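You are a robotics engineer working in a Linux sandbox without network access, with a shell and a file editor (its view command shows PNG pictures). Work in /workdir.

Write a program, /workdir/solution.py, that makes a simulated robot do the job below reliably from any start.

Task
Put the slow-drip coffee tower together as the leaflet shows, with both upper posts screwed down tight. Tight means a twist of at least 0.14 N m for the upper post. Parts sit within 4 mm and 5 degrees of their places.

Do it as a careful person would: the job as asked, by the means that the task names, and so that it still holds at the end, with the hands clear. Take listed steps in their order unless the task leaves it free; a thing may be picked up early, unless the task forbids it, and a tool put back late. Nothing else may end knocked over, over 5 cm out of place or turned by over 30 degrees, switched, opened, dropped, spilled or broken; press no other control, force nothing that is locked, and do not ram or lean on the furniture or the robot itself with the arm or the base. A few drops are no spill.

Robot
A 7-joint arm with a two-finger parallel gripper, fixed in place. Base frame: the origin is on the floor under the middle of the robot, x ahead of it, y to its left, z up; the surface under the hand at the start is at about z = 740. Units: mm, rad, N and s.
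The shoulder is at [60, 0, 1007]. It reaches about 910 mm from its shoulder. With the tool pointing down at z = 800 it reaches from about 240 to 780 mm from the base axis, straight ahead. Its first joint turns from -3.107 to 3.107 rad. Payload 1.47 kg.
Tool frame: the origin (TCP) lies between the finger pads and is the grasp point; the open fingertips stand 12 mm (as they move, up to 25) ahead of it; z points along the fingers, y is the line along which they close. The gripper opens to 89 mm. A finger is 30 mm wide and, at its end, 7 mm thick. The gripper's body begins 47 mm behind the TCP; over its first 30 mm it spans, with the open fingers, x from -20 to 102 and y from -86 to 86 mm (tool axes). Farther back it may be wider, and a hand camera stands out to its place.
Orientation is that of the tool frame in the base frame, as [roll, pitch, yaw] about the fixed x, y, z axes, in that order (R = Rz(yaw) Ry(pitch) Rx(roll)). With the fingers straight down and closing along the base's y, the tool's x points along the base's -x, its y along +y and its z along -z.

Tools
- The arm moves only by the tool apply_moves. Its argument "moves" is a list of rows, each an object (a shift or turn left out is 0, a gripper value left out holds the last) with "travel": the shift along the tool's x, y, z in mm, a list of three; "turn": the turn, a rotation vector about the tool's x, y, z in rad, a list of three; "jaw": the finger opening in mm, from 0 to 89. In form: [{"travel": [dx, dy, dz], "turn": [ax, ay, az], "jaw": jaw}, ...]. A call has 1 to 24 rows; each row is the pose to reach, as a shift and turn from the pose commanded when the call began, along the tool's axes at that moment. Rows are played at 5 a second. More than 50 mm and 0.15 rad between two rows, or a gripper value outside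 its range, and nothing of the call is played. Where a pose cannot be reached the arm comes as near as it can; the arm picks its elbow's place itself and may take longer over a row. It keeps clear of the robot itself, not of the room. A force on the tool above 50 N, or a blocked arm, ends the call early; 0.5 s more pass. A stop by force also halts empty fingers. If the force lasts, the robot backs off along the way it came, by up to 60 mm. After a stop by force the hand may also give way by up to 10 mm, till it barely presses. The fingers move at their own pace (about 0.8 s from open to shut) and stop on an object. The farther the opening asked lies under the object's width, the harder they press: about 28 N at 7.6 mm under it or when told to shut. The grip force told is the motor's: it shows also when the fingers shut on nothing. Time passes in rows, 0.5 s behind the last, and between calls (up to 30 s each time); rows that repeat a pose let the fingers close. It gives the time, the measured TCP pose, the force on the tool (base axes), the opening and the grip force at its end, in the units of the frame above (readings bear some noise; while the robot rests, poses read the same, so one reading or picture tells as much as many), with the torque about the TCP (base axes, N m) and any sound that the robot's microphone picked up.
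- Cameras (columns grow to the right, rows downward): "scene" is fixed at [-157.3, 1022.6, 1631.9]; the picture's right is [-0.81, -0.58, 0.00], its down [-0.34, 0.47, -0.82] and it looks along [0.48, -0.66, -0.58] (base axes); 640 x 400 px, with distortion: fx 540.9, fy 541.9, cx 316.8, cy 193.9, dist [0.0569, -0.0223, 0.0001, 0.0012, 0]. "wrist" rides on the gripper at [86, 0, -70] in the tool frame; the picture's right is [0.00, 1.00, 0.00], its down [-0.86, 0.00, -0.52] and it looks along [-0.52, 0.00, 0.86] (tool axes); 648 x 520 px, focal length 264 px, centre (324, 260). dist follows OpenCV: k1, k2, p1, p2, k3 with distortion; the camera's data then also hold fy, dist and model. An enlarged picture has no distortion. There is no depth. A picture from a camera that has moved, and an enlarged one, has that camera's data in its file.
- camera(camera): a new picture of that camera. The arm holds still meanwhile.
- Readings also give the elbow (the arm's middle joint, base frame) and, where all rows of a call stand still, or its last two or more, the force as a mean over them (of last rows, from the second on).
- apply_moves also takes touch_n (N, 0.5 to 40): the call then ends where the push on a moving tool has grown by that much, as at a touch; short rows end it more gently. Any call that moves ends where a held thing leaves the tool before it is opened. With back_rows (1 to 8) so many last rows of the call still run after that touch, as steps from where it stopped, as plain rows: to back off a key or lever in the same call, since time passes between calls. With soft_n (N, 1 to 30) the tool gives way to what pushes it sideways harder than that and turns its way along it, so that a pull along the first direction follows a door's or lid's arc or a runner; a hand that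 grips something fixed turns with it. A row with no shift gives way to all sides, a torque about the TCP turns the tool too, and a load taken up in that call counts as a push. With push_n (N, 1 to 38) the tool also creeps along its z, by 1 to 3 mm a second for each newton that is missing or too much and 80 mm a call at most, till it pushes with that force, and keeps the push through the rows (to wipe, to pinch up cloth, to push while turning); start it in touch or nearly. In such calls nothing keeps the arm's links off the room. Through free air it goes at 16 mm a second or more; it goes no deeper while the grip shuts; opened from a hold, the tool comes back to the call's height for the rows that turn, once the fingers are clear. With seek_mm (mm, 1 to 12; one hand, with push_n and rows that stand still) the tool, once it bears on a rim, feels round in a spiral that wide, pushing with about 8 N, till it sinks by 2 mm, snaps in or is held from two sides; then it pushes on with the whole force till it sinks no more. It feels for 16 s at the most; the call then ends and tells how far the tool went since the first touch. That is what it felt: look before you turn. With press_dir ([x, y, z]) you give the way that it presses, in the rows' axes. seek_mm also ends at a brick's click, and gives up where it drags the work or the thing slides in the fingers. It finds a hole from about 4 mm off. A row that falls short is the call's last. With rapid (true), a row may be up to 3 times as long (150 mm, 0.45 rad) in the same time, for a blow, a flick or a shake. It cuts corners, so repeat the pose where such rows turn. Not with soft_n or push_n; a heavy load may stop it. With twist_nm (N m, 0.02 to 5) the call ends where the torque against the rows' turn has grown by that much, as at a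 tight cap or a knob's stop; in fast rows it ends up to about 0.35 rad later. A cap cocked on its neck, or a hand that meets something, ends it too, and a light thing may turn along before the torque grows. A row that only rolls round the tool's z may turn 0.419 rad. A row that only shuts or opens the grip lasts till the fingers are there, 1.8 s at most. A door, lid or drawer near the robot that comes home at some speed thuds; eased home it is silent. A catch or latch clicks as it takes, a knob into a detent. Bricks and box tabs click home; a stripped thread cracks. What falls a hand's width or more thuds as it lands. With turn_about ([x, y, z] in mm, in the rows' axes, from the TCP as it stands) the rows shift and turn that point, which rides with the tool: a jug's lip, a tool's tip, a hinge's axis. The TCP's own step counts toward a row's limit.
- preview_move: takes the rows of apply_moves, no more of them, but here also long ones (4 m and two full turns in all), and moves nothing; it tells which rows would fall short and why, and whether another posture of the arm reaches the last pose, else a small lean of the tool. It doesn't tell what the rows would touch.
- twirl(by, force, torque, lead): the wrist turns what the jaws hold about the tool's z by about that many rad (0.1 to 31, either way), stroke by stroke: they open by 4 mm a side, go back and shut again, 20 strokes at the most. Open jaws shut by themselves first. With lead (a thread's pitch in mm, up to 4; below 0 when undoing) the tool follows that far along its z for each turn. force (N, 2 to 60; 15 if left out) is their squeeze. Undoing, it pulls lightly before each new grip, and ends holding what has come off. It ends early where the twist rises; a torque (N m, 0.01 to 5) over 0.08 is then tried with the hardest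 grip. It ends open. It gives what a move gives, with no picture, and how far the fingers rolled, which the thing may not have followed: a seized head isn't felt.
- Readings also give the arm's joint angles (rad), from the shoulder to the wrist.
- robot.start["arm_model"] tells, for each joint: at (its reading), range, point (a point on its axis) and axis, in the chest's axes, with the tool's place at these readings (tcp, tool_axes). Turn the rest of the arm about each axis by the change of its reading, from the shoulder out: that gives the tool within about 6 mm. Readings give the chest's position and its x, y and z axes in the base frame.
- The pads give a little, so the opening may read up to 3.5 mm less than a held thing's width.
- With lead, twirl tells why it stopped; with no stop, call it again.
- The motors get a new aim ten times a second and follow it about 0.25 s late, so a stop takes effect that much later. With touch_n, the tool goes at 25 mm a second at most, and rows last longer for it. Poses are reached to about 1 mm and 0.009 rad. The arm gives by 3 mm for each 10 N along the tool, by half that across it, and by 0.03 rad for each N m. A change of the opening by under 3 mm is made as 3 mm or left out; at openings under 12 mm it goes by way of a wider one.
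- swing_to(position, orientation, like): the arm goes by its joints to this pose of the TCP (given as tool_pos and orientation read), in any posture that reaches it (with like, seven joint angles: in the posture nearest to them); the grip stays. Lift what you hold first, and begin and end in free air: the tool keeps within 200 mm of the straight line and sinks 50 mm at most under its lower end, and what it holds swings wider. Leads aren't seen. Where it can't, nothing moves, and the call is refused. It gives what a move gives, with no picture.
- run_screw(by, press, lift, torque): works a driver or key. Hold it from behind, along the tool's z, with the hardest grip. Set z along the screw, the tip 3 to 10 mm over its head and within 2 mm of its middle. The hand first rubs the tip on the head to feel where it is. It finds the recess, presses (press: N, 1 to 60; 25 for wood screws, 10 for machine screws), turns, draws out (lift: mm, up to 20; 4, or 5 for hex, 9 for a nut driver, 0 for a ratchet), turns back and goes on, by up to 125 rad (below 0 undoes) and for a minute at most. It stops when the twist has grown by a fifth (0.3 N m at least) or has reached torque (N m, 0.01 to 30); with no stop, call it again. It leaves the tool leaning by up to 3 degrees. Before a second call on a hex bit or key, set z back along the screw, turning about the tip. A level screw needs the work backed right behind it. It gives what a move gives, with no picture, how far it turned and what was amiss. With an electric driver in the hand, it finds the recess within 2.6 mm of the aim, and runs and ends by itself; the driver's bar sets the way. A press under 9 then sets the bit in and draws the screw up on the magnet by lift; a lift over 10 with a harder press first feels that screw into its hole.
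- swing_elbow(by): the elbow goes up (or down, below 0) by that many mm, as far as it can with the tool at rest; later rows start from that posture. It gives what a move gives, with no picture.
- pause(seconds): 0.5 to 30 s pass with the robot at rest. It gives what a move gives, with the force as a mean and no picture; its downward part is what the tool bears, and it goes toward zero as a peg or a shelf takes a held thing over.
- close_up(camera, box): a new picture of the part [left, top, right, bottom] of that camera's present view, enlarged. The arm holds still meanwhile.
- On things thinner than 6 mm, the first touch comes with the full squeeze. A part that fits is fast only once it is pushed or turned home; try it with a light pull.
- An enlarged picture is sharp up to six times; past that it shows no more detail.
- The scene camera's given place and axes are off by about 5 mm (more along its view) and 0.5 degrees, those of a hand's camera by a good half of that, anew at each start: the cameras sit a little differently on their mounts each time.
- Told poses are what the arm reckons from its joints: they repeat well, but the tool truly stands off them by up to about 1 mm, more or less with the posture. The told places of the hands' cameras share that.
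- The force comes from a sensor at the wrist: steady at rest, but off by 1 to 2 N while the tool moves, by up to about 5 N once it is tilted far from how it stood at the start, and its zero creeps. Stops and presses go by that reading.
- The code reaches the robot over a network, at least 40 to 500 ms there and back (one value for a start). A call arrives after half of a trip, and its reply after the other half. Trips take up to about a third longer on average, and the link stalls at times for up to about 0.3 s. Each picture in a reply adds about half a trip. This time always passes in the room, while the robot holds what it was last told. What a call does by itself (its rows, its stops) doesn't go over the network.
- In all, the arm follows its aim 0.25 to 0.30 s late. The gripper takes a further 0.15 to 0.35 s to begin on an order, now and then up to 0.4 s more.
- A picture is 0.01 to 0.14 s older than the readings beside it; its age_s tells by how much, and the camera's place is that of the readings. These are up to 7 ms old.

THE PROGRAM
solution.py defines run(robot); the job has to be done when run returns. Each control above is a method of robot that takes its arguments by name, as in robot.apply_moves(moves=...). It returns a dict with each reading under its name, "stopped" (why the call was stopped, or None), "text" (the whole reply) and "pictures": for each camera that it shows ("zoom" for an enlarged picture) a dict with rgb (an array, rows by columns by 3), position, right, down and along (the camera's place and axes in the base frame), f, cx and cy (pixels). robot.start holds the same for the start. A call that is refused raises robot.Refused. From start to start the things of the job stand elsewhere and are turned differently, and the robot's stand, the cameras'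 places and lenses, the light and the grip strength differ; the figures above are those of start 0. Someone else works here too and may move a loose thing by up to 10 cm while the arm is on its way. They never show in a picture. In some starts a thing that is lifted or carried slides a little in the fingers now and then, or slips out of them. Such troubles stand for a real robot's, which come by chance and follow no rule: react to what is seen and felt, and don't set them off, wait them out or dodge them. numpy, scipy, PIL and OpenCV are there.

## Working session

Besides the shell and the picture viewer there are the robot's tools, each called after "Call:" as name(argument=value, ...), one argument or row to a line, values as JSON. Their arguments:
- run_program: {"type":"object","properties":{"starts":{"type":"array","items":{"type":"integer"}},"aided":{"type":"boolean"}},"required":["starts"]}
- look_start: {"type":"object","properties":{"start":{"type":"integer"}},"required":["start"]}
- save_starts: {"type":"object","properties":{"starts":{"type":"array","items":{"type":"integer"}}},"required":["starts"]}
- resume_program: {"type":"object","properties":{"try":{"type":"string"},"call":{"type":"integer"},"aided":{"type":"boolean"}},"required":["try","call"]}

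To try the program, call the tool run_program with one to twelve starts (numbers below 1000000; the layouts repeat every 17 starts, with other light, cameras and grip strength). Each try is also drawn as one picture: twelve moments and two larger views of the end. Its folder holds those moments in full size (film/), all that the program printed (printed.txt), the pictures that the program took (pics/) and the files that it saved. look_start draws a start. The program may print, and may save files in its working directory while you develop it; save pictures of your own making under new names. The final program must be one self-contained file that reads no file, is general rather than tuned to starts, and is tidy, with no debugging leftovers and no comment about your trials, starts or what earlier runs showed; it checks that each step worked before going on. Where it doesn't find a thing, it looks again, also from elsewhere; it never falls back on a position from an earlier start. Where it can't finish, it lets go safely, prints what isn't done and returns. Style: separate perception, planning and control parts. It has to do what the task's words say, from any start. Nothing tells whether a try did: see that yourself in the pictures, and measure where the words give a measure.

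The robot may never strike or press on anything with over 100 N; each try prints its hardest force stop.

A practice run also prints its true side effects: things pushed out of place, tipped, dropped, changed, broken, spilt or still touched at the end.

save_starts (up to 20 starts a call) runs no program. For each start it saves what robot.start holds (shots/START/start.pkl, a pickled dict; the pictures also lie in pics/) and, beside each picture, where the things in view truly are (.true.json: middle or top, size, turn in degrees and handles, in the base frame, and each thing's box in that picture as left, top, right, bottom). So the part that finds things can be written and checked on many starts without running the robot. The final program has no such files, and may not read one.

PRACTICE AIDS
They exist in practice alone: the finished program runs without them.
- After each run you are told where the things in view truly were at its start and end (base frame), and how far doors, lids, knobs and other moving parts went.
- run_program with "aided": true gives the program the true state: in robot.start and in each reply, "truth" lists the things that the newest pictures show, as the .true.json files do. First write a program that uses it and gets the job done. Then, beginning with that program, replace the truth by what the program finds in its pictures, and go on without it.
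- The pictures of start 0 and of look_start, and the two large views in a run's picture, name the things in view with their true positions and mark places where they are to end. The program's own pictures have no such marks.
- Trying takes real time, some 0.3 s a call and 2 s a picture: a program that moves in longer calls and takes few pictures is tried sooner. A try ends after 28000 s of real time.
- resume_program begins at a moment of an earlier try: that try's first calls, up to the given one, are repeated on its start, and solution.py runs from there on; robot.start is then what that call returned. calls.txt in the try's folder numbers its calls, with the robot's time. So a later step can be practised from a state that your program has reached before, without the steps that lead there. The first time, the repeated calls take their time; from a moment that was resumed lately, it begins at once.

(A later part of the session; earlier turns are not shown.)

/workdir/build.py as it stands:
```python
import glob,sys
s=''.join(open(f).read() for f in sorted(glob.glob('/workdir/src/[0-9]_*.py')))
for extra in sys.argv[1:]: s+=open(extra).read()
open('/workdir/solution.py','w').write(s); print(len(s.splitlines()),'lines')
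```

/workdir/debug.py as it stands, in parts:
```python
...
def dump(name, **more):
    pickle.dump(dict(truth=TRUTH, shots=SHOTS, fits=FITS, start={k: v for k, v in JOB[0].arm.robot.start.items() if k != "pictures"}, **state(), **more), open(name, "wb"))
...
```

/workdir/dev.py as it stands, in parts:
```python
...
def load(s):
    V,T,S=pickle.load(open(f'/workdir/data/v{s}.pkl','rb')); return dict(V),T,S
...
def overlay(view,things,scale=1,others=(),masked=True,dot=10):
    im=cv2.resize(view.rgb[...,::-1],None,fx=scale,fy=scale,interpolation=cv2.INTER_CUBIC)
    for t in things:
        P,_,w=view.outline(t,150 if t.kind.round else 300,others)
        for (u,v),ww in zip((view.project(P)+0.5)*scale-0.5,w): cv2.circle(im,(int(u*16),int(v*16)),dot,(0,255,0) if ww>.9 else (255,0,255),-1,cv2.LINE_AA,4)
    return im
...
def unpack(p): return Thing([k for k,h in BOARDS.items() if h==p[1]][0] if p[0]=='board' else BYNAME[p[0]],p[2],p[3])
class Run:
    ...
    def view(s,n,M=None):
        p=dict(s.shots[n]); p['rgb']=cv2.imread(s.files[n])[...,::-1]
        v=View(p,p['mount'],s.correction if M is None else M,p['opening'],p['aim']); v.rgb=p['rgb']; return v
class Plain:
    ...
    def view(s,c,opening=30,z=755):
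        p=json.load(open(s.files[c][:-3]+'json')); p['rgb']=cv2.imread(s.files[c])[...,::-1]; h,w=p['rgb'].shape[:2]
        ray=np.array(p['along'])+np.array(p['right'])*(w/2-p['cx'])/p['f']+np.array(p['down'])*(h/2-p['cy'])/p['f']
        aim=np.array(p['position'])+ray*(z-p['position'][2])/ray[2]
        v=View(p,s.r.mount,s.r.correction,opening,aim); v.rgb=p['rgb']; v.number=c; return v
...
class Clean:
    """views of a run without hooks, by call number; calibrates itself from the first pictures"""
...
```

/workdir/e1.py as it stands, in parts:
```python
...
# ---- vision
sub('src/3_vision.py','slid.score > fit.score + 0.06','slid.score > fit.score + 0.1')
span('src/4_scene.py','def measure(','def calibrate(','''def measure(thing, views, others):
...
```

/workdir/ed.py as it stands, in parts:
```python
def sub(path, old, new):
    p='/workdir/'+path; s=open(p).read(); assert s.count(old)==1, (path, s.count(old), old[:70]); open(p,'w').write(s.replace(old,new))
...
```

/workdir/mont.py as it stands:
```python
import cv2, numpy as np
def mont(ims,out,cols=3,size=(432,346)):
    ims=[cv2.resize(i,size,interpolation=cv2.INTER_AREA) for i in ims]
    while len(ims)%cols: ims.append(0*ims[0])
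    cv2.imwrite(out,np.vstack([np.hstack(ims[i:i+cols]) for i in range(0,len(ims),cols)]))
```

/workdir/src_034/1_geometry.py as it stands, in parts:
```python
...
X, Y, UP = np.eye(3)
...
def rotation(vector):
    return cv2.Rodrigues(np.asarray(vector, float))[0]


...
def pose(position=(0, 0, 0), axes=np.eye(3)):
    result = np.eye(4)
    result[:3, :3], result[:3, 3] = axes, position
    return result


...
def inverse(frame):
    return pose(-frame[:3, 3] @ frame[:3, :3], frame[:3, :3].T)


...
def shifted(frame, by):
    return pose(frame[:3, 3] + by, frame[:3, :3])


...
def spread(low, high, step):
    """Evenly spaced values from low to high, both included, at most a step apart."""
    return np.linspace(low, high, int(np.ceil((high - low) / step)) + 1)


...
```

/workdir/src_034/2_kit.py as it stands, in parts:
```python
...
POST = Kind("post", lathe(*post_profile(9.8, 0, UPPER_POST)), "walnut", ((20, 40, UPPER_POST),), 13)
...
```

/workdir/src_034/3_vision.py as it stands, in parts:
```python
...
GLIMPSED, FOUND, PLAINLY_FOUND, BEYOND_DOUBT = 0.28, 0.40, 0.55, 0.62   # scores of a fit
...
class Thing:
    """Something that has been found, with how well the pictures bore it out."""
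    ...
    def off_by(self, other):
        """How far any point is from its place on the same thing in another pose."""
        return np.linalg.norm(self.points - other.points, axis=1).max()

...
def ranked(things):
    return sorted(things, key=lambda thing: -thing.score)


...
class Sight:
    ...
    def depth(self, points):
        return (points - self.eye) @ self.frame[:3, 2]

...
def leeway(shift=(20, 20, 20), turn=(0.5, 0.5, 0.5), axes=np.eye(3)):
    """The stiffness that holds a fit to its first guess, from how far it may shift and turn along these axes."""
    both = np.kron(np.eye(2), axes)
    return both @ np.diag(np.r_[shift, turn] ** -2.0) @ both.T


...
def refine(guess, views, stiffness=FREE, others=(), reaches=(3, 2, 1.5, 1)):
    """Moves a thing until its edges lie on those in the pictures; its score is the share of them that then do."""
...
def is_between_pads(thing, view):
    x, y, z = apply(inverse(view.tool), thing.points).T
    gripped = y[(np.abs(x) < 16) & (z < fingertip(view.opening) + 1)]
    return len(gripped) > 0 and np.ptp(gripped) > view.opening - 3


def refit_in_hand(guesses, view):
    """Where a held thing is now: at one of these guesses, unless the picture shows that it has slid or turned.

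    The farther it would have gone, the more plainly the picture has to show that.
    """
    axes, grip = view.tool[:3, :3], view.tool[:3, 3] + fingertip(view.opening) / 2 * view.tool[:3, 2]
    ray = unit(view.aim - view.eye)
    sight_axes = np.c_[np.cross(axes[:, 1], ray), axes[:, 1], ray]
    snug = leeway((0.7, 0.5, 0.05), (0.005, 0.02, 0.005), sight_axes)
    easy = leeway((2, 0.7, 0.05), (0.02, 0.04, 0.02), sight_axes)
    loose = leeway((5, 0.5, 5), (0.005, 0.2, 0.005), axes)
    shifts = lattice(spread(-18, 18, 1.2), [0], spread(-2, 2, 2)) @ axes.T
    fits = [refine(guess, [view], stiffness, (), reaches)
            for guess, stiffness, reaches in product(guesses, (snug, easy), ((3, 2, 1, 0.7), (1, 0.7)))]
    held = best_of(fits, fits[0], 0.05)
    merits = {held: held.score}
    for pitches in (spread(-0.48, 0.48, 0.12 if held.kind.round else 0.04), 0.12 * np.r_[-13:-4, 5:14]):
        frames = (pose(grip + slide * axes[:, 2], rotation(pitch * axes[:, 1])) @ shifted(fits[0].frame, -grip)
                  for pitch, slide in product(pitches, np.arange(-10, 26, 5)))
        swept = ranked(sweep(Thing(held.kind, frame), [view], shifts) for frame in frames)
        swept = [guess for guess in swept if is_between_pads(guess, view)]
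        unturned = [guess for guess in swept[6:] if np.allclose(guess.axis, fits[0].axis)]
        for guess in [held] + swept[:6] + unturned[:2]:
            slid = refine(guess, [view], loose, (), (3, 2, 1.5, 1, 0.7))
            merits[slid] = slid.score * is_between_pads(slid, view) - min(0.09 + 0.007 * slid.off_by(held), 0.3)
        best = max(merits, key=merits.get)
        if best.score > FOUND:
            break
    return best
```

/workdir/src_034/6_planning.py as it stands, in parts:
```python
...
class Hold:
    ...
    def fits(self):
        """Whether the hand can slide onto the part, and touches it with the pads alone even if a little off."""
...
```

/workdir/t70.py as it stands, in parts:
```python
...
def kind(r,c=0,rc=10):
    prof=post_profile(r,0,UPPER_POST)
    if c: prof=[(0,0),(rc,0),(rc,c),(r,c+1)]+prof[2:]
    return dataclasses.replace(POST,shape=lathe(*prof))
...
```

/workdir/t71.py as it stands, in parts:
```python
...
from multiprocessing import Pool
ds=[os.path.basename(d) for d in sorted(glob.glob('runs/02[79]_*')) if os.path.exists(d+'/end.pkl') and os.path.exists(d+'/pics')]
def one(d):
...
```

View /workdir/tmp/m.png

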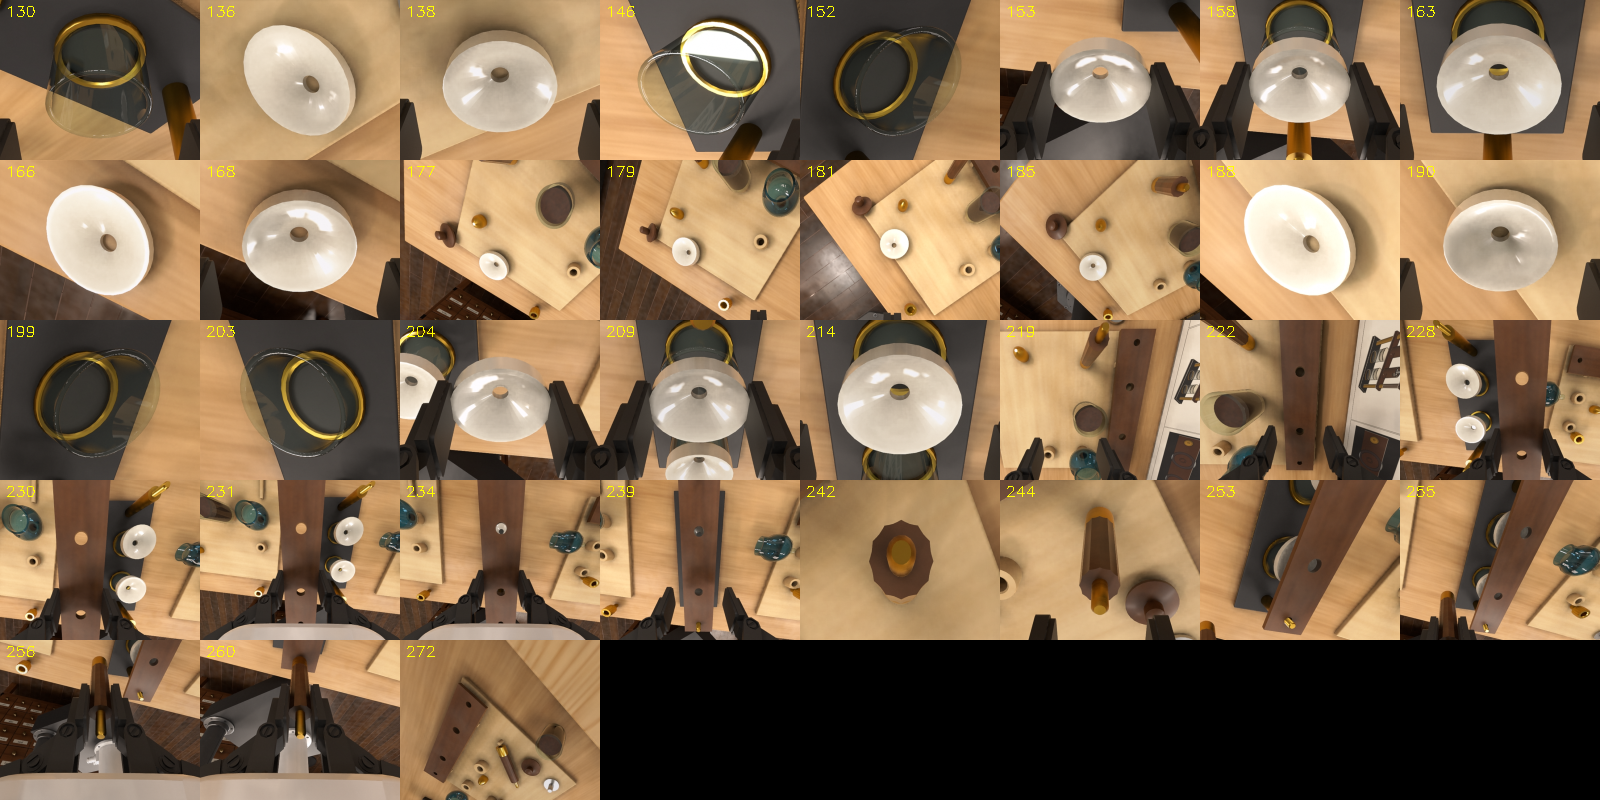

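```bash
cd /workdir && export PYTHONPATH=.:$PYTHONPATH; cat > tmp/t.py <<'E'
from dev import *
r=Clean('034_start298'); T=r.table
# a normal hold from call 405
def scan(c):
    v=r.view(c,19.0); out=[]
    for z in np.arange(40,110,1.5):
      for x in (-6,-3,0,3,6):
        g=Thing(POST,v.tool@pose([x,0,z],rotation(np.pi*X))); v.aim=g.middle; v.scale=v.focal/v.depth(v.aim); a=refine(g,[v],leeway((5,.5,2),(.005,.2,.005),v.tool[:3,:3]),(),(3,2,1,.7)); out.append(a)
    return v,ranked(out)
ims=[]; H={}
for c in (405,256,260):
    v,o=scan(c); l=inverse(v.tool)@o[0].frame; H[c]=l; print(c,l[:3,3],l[:3,2],o[0].score); ims.append(overlay(v,[o[0]],0.7))
for c in (256,260):
    v=r.view(c,19.0); g=Thing(POST,v.tool@H[405]); v.aim=g.middle; v.scale=v.focal/v.depth(v.aim); a=refit_in_hand([g],v); l=inverse(v.tool)@a.frame; print(c,l[:3,3],l[:3,2],a.score)
ims.append(overlay(v,[a],0.7))
h=max(i.shape[0] for i in ims); cv2.imwrite('tmp/m.png',np.hstack([np.pad(i,((0,h-i.shape[0]),(0,0),(0,0))) for i in ims]))
E
python3 tmp/t.py
```

```text
405 [-0.31  0.31 66.02] [-0.  0. -1.] 0.6615219511350712
256 [ 2.96  0.1  83.5 ] [ 0.01  0.   -1.  ] 0.5336645308955286
260 [ 0.61  0.24 90.64] [-0.03  0.   -1.  ] 0.6224902242732121
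256 [ 1.85  0.09 66.94] [-0.03  0.   -1.  ] 0.3919417869141659
260 [ 0.81  0.32 90.09] [-0.03  0.   -1.  ] 0.6461589851481575
```

View /workdir/tmp/m.png

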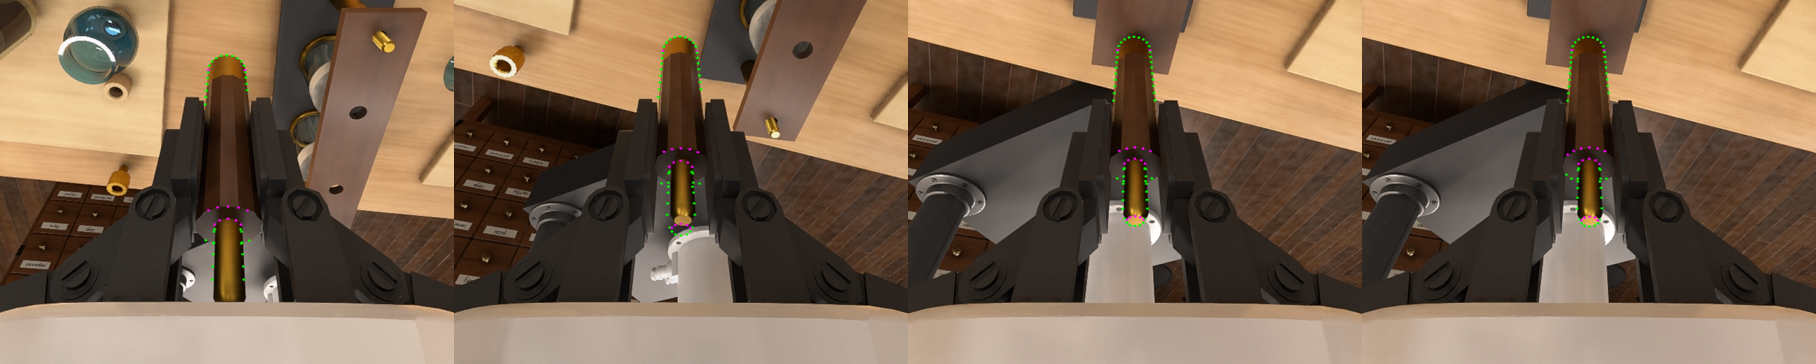

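```bash
cd /workdir && export PYTHONPATH=.:$PYTHONPATH; cat > tmp/t2.py <<'E'
from dev import *
import dev
from multiprocessing import Pool
src=open('src/3_vision.py').read(); src=src[src.index('def refit_in_hand'):].replace('def refit_in_hand','def cands').replace('''        best = max(merits, key=merits.get)
        if best.score > FOUND:
            break
    return best''','''        return held, list(merits)[1:]''').replace('np.arange(-10, 26, 5)','np.arange(-10, 31, 5)')
exec(src,dev.__dict__)
def work(d):
    r=Run(d); out=[]; rng=np.random.default_rng(int(d[-3:]))
    for f in r.fits:
        if f[0]!='hand': continue
        old=unpack(f[2]); g=unpack(f[3][0])
        if old.score<0.5 or old.off_by(g)>2.5: continue
        v=r.view(f[1][0])
        for dz in (0,rng.uniform(6,26)):
            gg=Thing(g.kind,shifted(g.frame,dz*UP))
            if dz and abs(v.tool[2,1])>0.1: continue
            held,cs=dev.cands([gg],v)
            row=lambda s:(s.score*is_between_pads(s,v),s.off_by(held),np.linalg.norm((s.points-held.points)[:,:2],axis=1).max(),(held.middle-s.middle)[2],s.off_by(old))
            out.append((g.kind.name,g.kind.shape.radius,dz,held.score,held.off_by(old),np.array([row(s) for s in cs])))
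    return out
ds=[os.path.basename(d) for d in sorted(glob.glob('runs/030_*')+glob.glob('runs/029_*')) if os.path.exists(d+'/end.pkl') and os.path.exists(d+'/pics')]
cv2.setNumThreads(1)
with Pool(2) as p: pickle.dump(sum(p.map(work,ds,1),[]),open('tmp/slides.pkl','wb'))
E
time python3 tmp/t2.py
cat > tmp/t3.py <<'E'
import pickle,numpy as np,collections
D=pickle.load(open('tmp/slides.pkl','rb'))
P={'now':lambda c,r:np.minimum(.09+.007*c[:,1],.3),
 'size':lambda c,r:np.minimum(.09+.007*c[:,1]*min(1,30/r),.3),
 'down.5':lambda c,r:np.minimum(.09+.007*(c[:,1]-.5*np.maximum(c[:,3],0)),.3),
 'down.7':lambda c,r:np.minimum(.09+.007*c[:,1]-.005*np.maximum(c[:,3],0),.3),
 'down1':lambda c,r:np.minimum(.09+.007*(c[:,1]-np.maximum(c[:,3],0)),.3)}
print(sum(d[2]==0 for d in D),collections.Counter(d[0] for d in D if d[2]))
for n,p in P.items():
    fp=collections.Counter(); miss=collections.Counter(); mg=[]
    for k,r,dz,hs,he,c in D:
        m=c[:,0]-p(c,r); e=he if hs>=m.max() else c[m.argmax(),4]
        if e>3: (miss if dz else fp)[k]+=1
        if not dz and (c[:,4]>3).any(): mg.append(hs-m[c[:,4]>3].max())
    print(n,'false',dict(fp),'missed',sum(miss.values()),dict(miss),np.sort(mg)[:5].round(2))
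E
python3 tmp/t3.py
```

```text
535 Counter({'shelf': 67, 'server': 55, 'funnel': 55, 'post': 55, 'cylinder': 55, 'spreader': 55, 'valve': 55, 'globe': 49, 'finial': 43, 'lid': 43})
now false {} missed 53 {'server': 19, 'cylinder': 3, 'globe': 5, 'shelf': 2, 'post': 18, 'spreader': 3, 'finial': 2, 'lid': 1} [0.06 0.06 0.06 0.06 0.07]
size false {} missed 49 {'server': 19, 'cylinder': 3, 'globe': 5, 'shelf': 1, 'post': 15, 'spreader': 3, 'finial': 2, 'lid': 1} [0.04 0.05 0.05 0.06 0.07]
down.5 false {} missed 49 {'server': 19, 'cylinder': 3, 'globe': 5, 'shelf': 2, 'post': 15, 'spreader': 1, 'finial': 3, 'lid': 1} [0.05 0.05 0.06 0.06 0.06]
down.7 false {} missed 48 {'server': 19, 'cylinder': 3, 'globe': 5, 'shelf': 1, 'post': 15, 'spreader': 1, 'finial': 3, 'lid': 1} [0.05 0.05 0.05 0.05 0.06]
down1 false {} missed 46 {'server': 19, 'cylinder': 3, 'globe': 5, 'shelf': 1, 'post': 12, 'spreader': 1, 'finial': 4, 'lid': 1} [0.04 0.05 0.05 0.05 0.05]
real	3m13.879s
user	6m11.086s
sys	0m3.549s
```

```bash
cd /workdir && cat >> tmp/t3.py <<'E'
p=P['now']
for kind in ('post','server'):
    o=[]
    for k,r,dz,hs,he,c in D:
        m=c[:,0]-p(c,r); e=he if hs>=m.max() else c[m.argmax(),4]
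        if k==kind and e>3: t=c[c[:,4]<3]; o.append(f"{dz:.0f}:{hs:.2f}/{t[:,0].max() if len(t) else 0:.2f}/e{e:.0f}")
    print(kind,' '.join(o))
E
python3 tmp/t3.py | tail -2
```

```text
post 14:0.45/0.00/e7 21:0.37/0.00/e21 24:0.29/0.00/e4 14:0.46/0.00/e4 15:0.41/0.00/e3 13:0.32/0.00/e7 17:0.44/0.62/e17 11:0.38/0.00/e5 14:0.43/0.00/e14 24:0.32/0.00/e24 25:0.34/0.00/e3 12:0.43/0.53/e12 20:0.46/0.67/e20 21:0.43/0.55/e20 20:0.51/0.65/e19 14:0.45/0.00/e4 17:0.36/0.00/e3 23:0.41/0.66/e22
server 21:0.23/0.00/e21 21:0.23/0.00/e21 24:0.22/0.00/e24 13:0.26/0.00/e12 10:0.34/0.00/e10 25:0.26/0.00/e25 7:0.33/0.00/e11 19:0.30/0.00/e19 11:0.22/0.00/e10 24:0.22/0.00/e24 13:0.25/0.00/e11 16:0.21/0.00/e11 19:0.33/0.00/e19 20:0.32/0.00/e20 21:0.26/0.00/e11 16:0.32/0.00/e16 18:0.30/0.00/e11 23:0.18/0.00/e11 8:0.34/0.00/e8
```

```bash
cd /workdir && export PYTHONPATH=.:$PYTHONPATH; cat > tmp/e.py <<'E'
from ed import *
sub('src/3_vision.py','''    merits = {held: held.score}
''','''    merits, down = {held: held.score}, axes[2, 1] * axes[:, 1] - UP
    sunk = ranked(refine(Thing(held.kind, shifted(guesses[0].frame, far * down)), [view], easy, (), (1.5, 0.7))
                  for far in spread(4, 32, 1.5))
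''')
sub('src/3_vision.py','''        swept = [guess for guess in swept if is_between_pads(guess, view)]
        unturned = [guess for guess in swept[6:] if np.allclose(guess.axis, fits[0].axis)]
        for guess in [held] + swept[:6] + unturned[:2]:
            slid = refine(guess, [view], loose, (), (3, 2, 1.5, 1, 0.7))
''','''        for guess in [held] + sunk[:2] + [guess for guess in swept if is_between_pads(guess, view)][:6]:
            slid = refine(guess, [view], loose, (), (1, 0.7) if guess in sunk else (3, 2, 1.5, 1, 0.7))
''')
E
python3 tmp/e.py; sed -i "s/.replace('np.arange(-10, 26, 5)','np.arange(-10, 31, 5)')//" tmp/t2.py; time python3 tmp/t2.py; python3 tmp/t3.py; python3 tmp/t.py | tail -2
```

```text
535 Counter({'shelf': 67, 'server': 55, 'funnel': 55, 'post': 55, 'cylinder': 55, 'spreader': 55, 'valve': 55, 'globe': 49, 'finial': 43, 'lid': 43})
now false {} missed 5 {'shelf': 2, 'post': 3} [0.06 0.06 0.06 0.06 0.07]
size false {} missed 1 {'post': 1} [0.04 0.05 0.05 0.06 0.07]
down.5 false {} missed 3 {'shelf': 2, 'post': 1} [0.05 0.05 0.06 0.06 0.06]
down.7 false {} missed 2 {'post': 1, 'shelf': 1} [0.05 0.05 0.05 0.05 0.06]
down1 false {} missed 1 {'post': 1} [0.04 0.05 0.05 0.05 0.06]
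post 24:0.32/0.00/e24 12:0.43/0.57/e12 20:0.51/0.72/e19
server 
256 [-0.05 -0.2  90.29] [-0.02  0.01 -1.  ] 0.6696582591157711
260 [ 0.75  0.21 90.27] [-0.03  0.   -1.  ] 0.6650972655527746
real	3m53.835s
user	7m29.343s
sys	0m2.886s
```

```bash
cd /workdir && python3 build.py && awk 'length>120' solution.py; python3 -c "import solution"; grep -n "def refit_in_hand" -A34 solution.py; cp solution.py solution_035.py; rm -rf src_035; cp -r src src_035
```

```text
2417 lines
671:def refit_in_hand(guesses, view):
672-    """Where a held thing is now: at one of these guesses, unless the picture shows that it has slid or turned.
673-
674-    The farther it would have gone, the more plainly the picture has to show that.
675-    """
676-    axes, grip = view.tool[:3, :3], view.tool[:3, 3] + fingertip(view.opening) / 2 * view.tool[:3, 2]
677-    ray = unit(view.aim - view.eye)
678-    sight_axes = np.c_[np.cross(axes[:, 1], ray), axes[:, 1], ray]
679-    snug = leeway((0.7, 0.5, 0.05), (0.005, 0.02, 0.005), sight_axes)
680-    easy = leeway((2, 0.7, 0.05), (0.02, 0.04, 0.02), sight_axes)
681-    loose = leeway((5, 0.5, 5), (0.005, 0.2, 0.005), axes)
682-    shifts = lattice(spread(-18, 18, 1.2), [0], spread(-2, 2, 2)) @ axes.T
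683-    fits = [refine(guess, [view], stiffness, (), reaches)
684-            for guess, stiffness, reaches in product(guesses, (snug, easy), ((3, 2, 1, 0.7), (1, 0.7)))]
685-    held = best_of(fits, fits[0], 0.05)
686-    merits, down = {held: held.score}, axes[2, 1] * axes[:, 1] - UP
687-    sunk = ranked(refine(Thing(held.kind, shifted(guesses[0].frame, far * down)), [view], easy, (), (1.5, 0.7))
688-                  for far in spread(4, 32, 1.5))
689-    for pitches in (spread(-0.48, 0.48, 0.12 if held.kind.round else 0.04), 0.12 * np.r_[-13:-4, 5:14]):
690-        frames = (pose(grip + slide * axes[:, 2], rotation(pitch * axes[:, 1])) @ shifted(fits[0].frame, -grip)
691-                  for pitch, slide in product(pitches, np.arange(-10, 26, 5)))
692-        swept = ranked(sweep(Thing(held.kind, frame), [view], shifts) for frame in frames)
693-        for guess in [held] + sunk[:2] + [guess for guess in swept if is_between_pads(guess, view)][:6]:
694-            slid = refine(guess, [view], loose, (), (1, 0.7) if guess in sunk else (3, 2, 1.5, 1, 0.7))
695-            merits[slid] = slid.score * is_between_pads(slid, view) - min(0.09 + 0.007 * slid.off_by(held), 0.3)
696-        best = max(merits, key=merits.get)
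697-        if best.score > FOUND:
698-            break
699-    return best
700-
701-
702-# ======================================================================================
703-# Perception: finding things on the table
704-# ======================================================================================
705-
```

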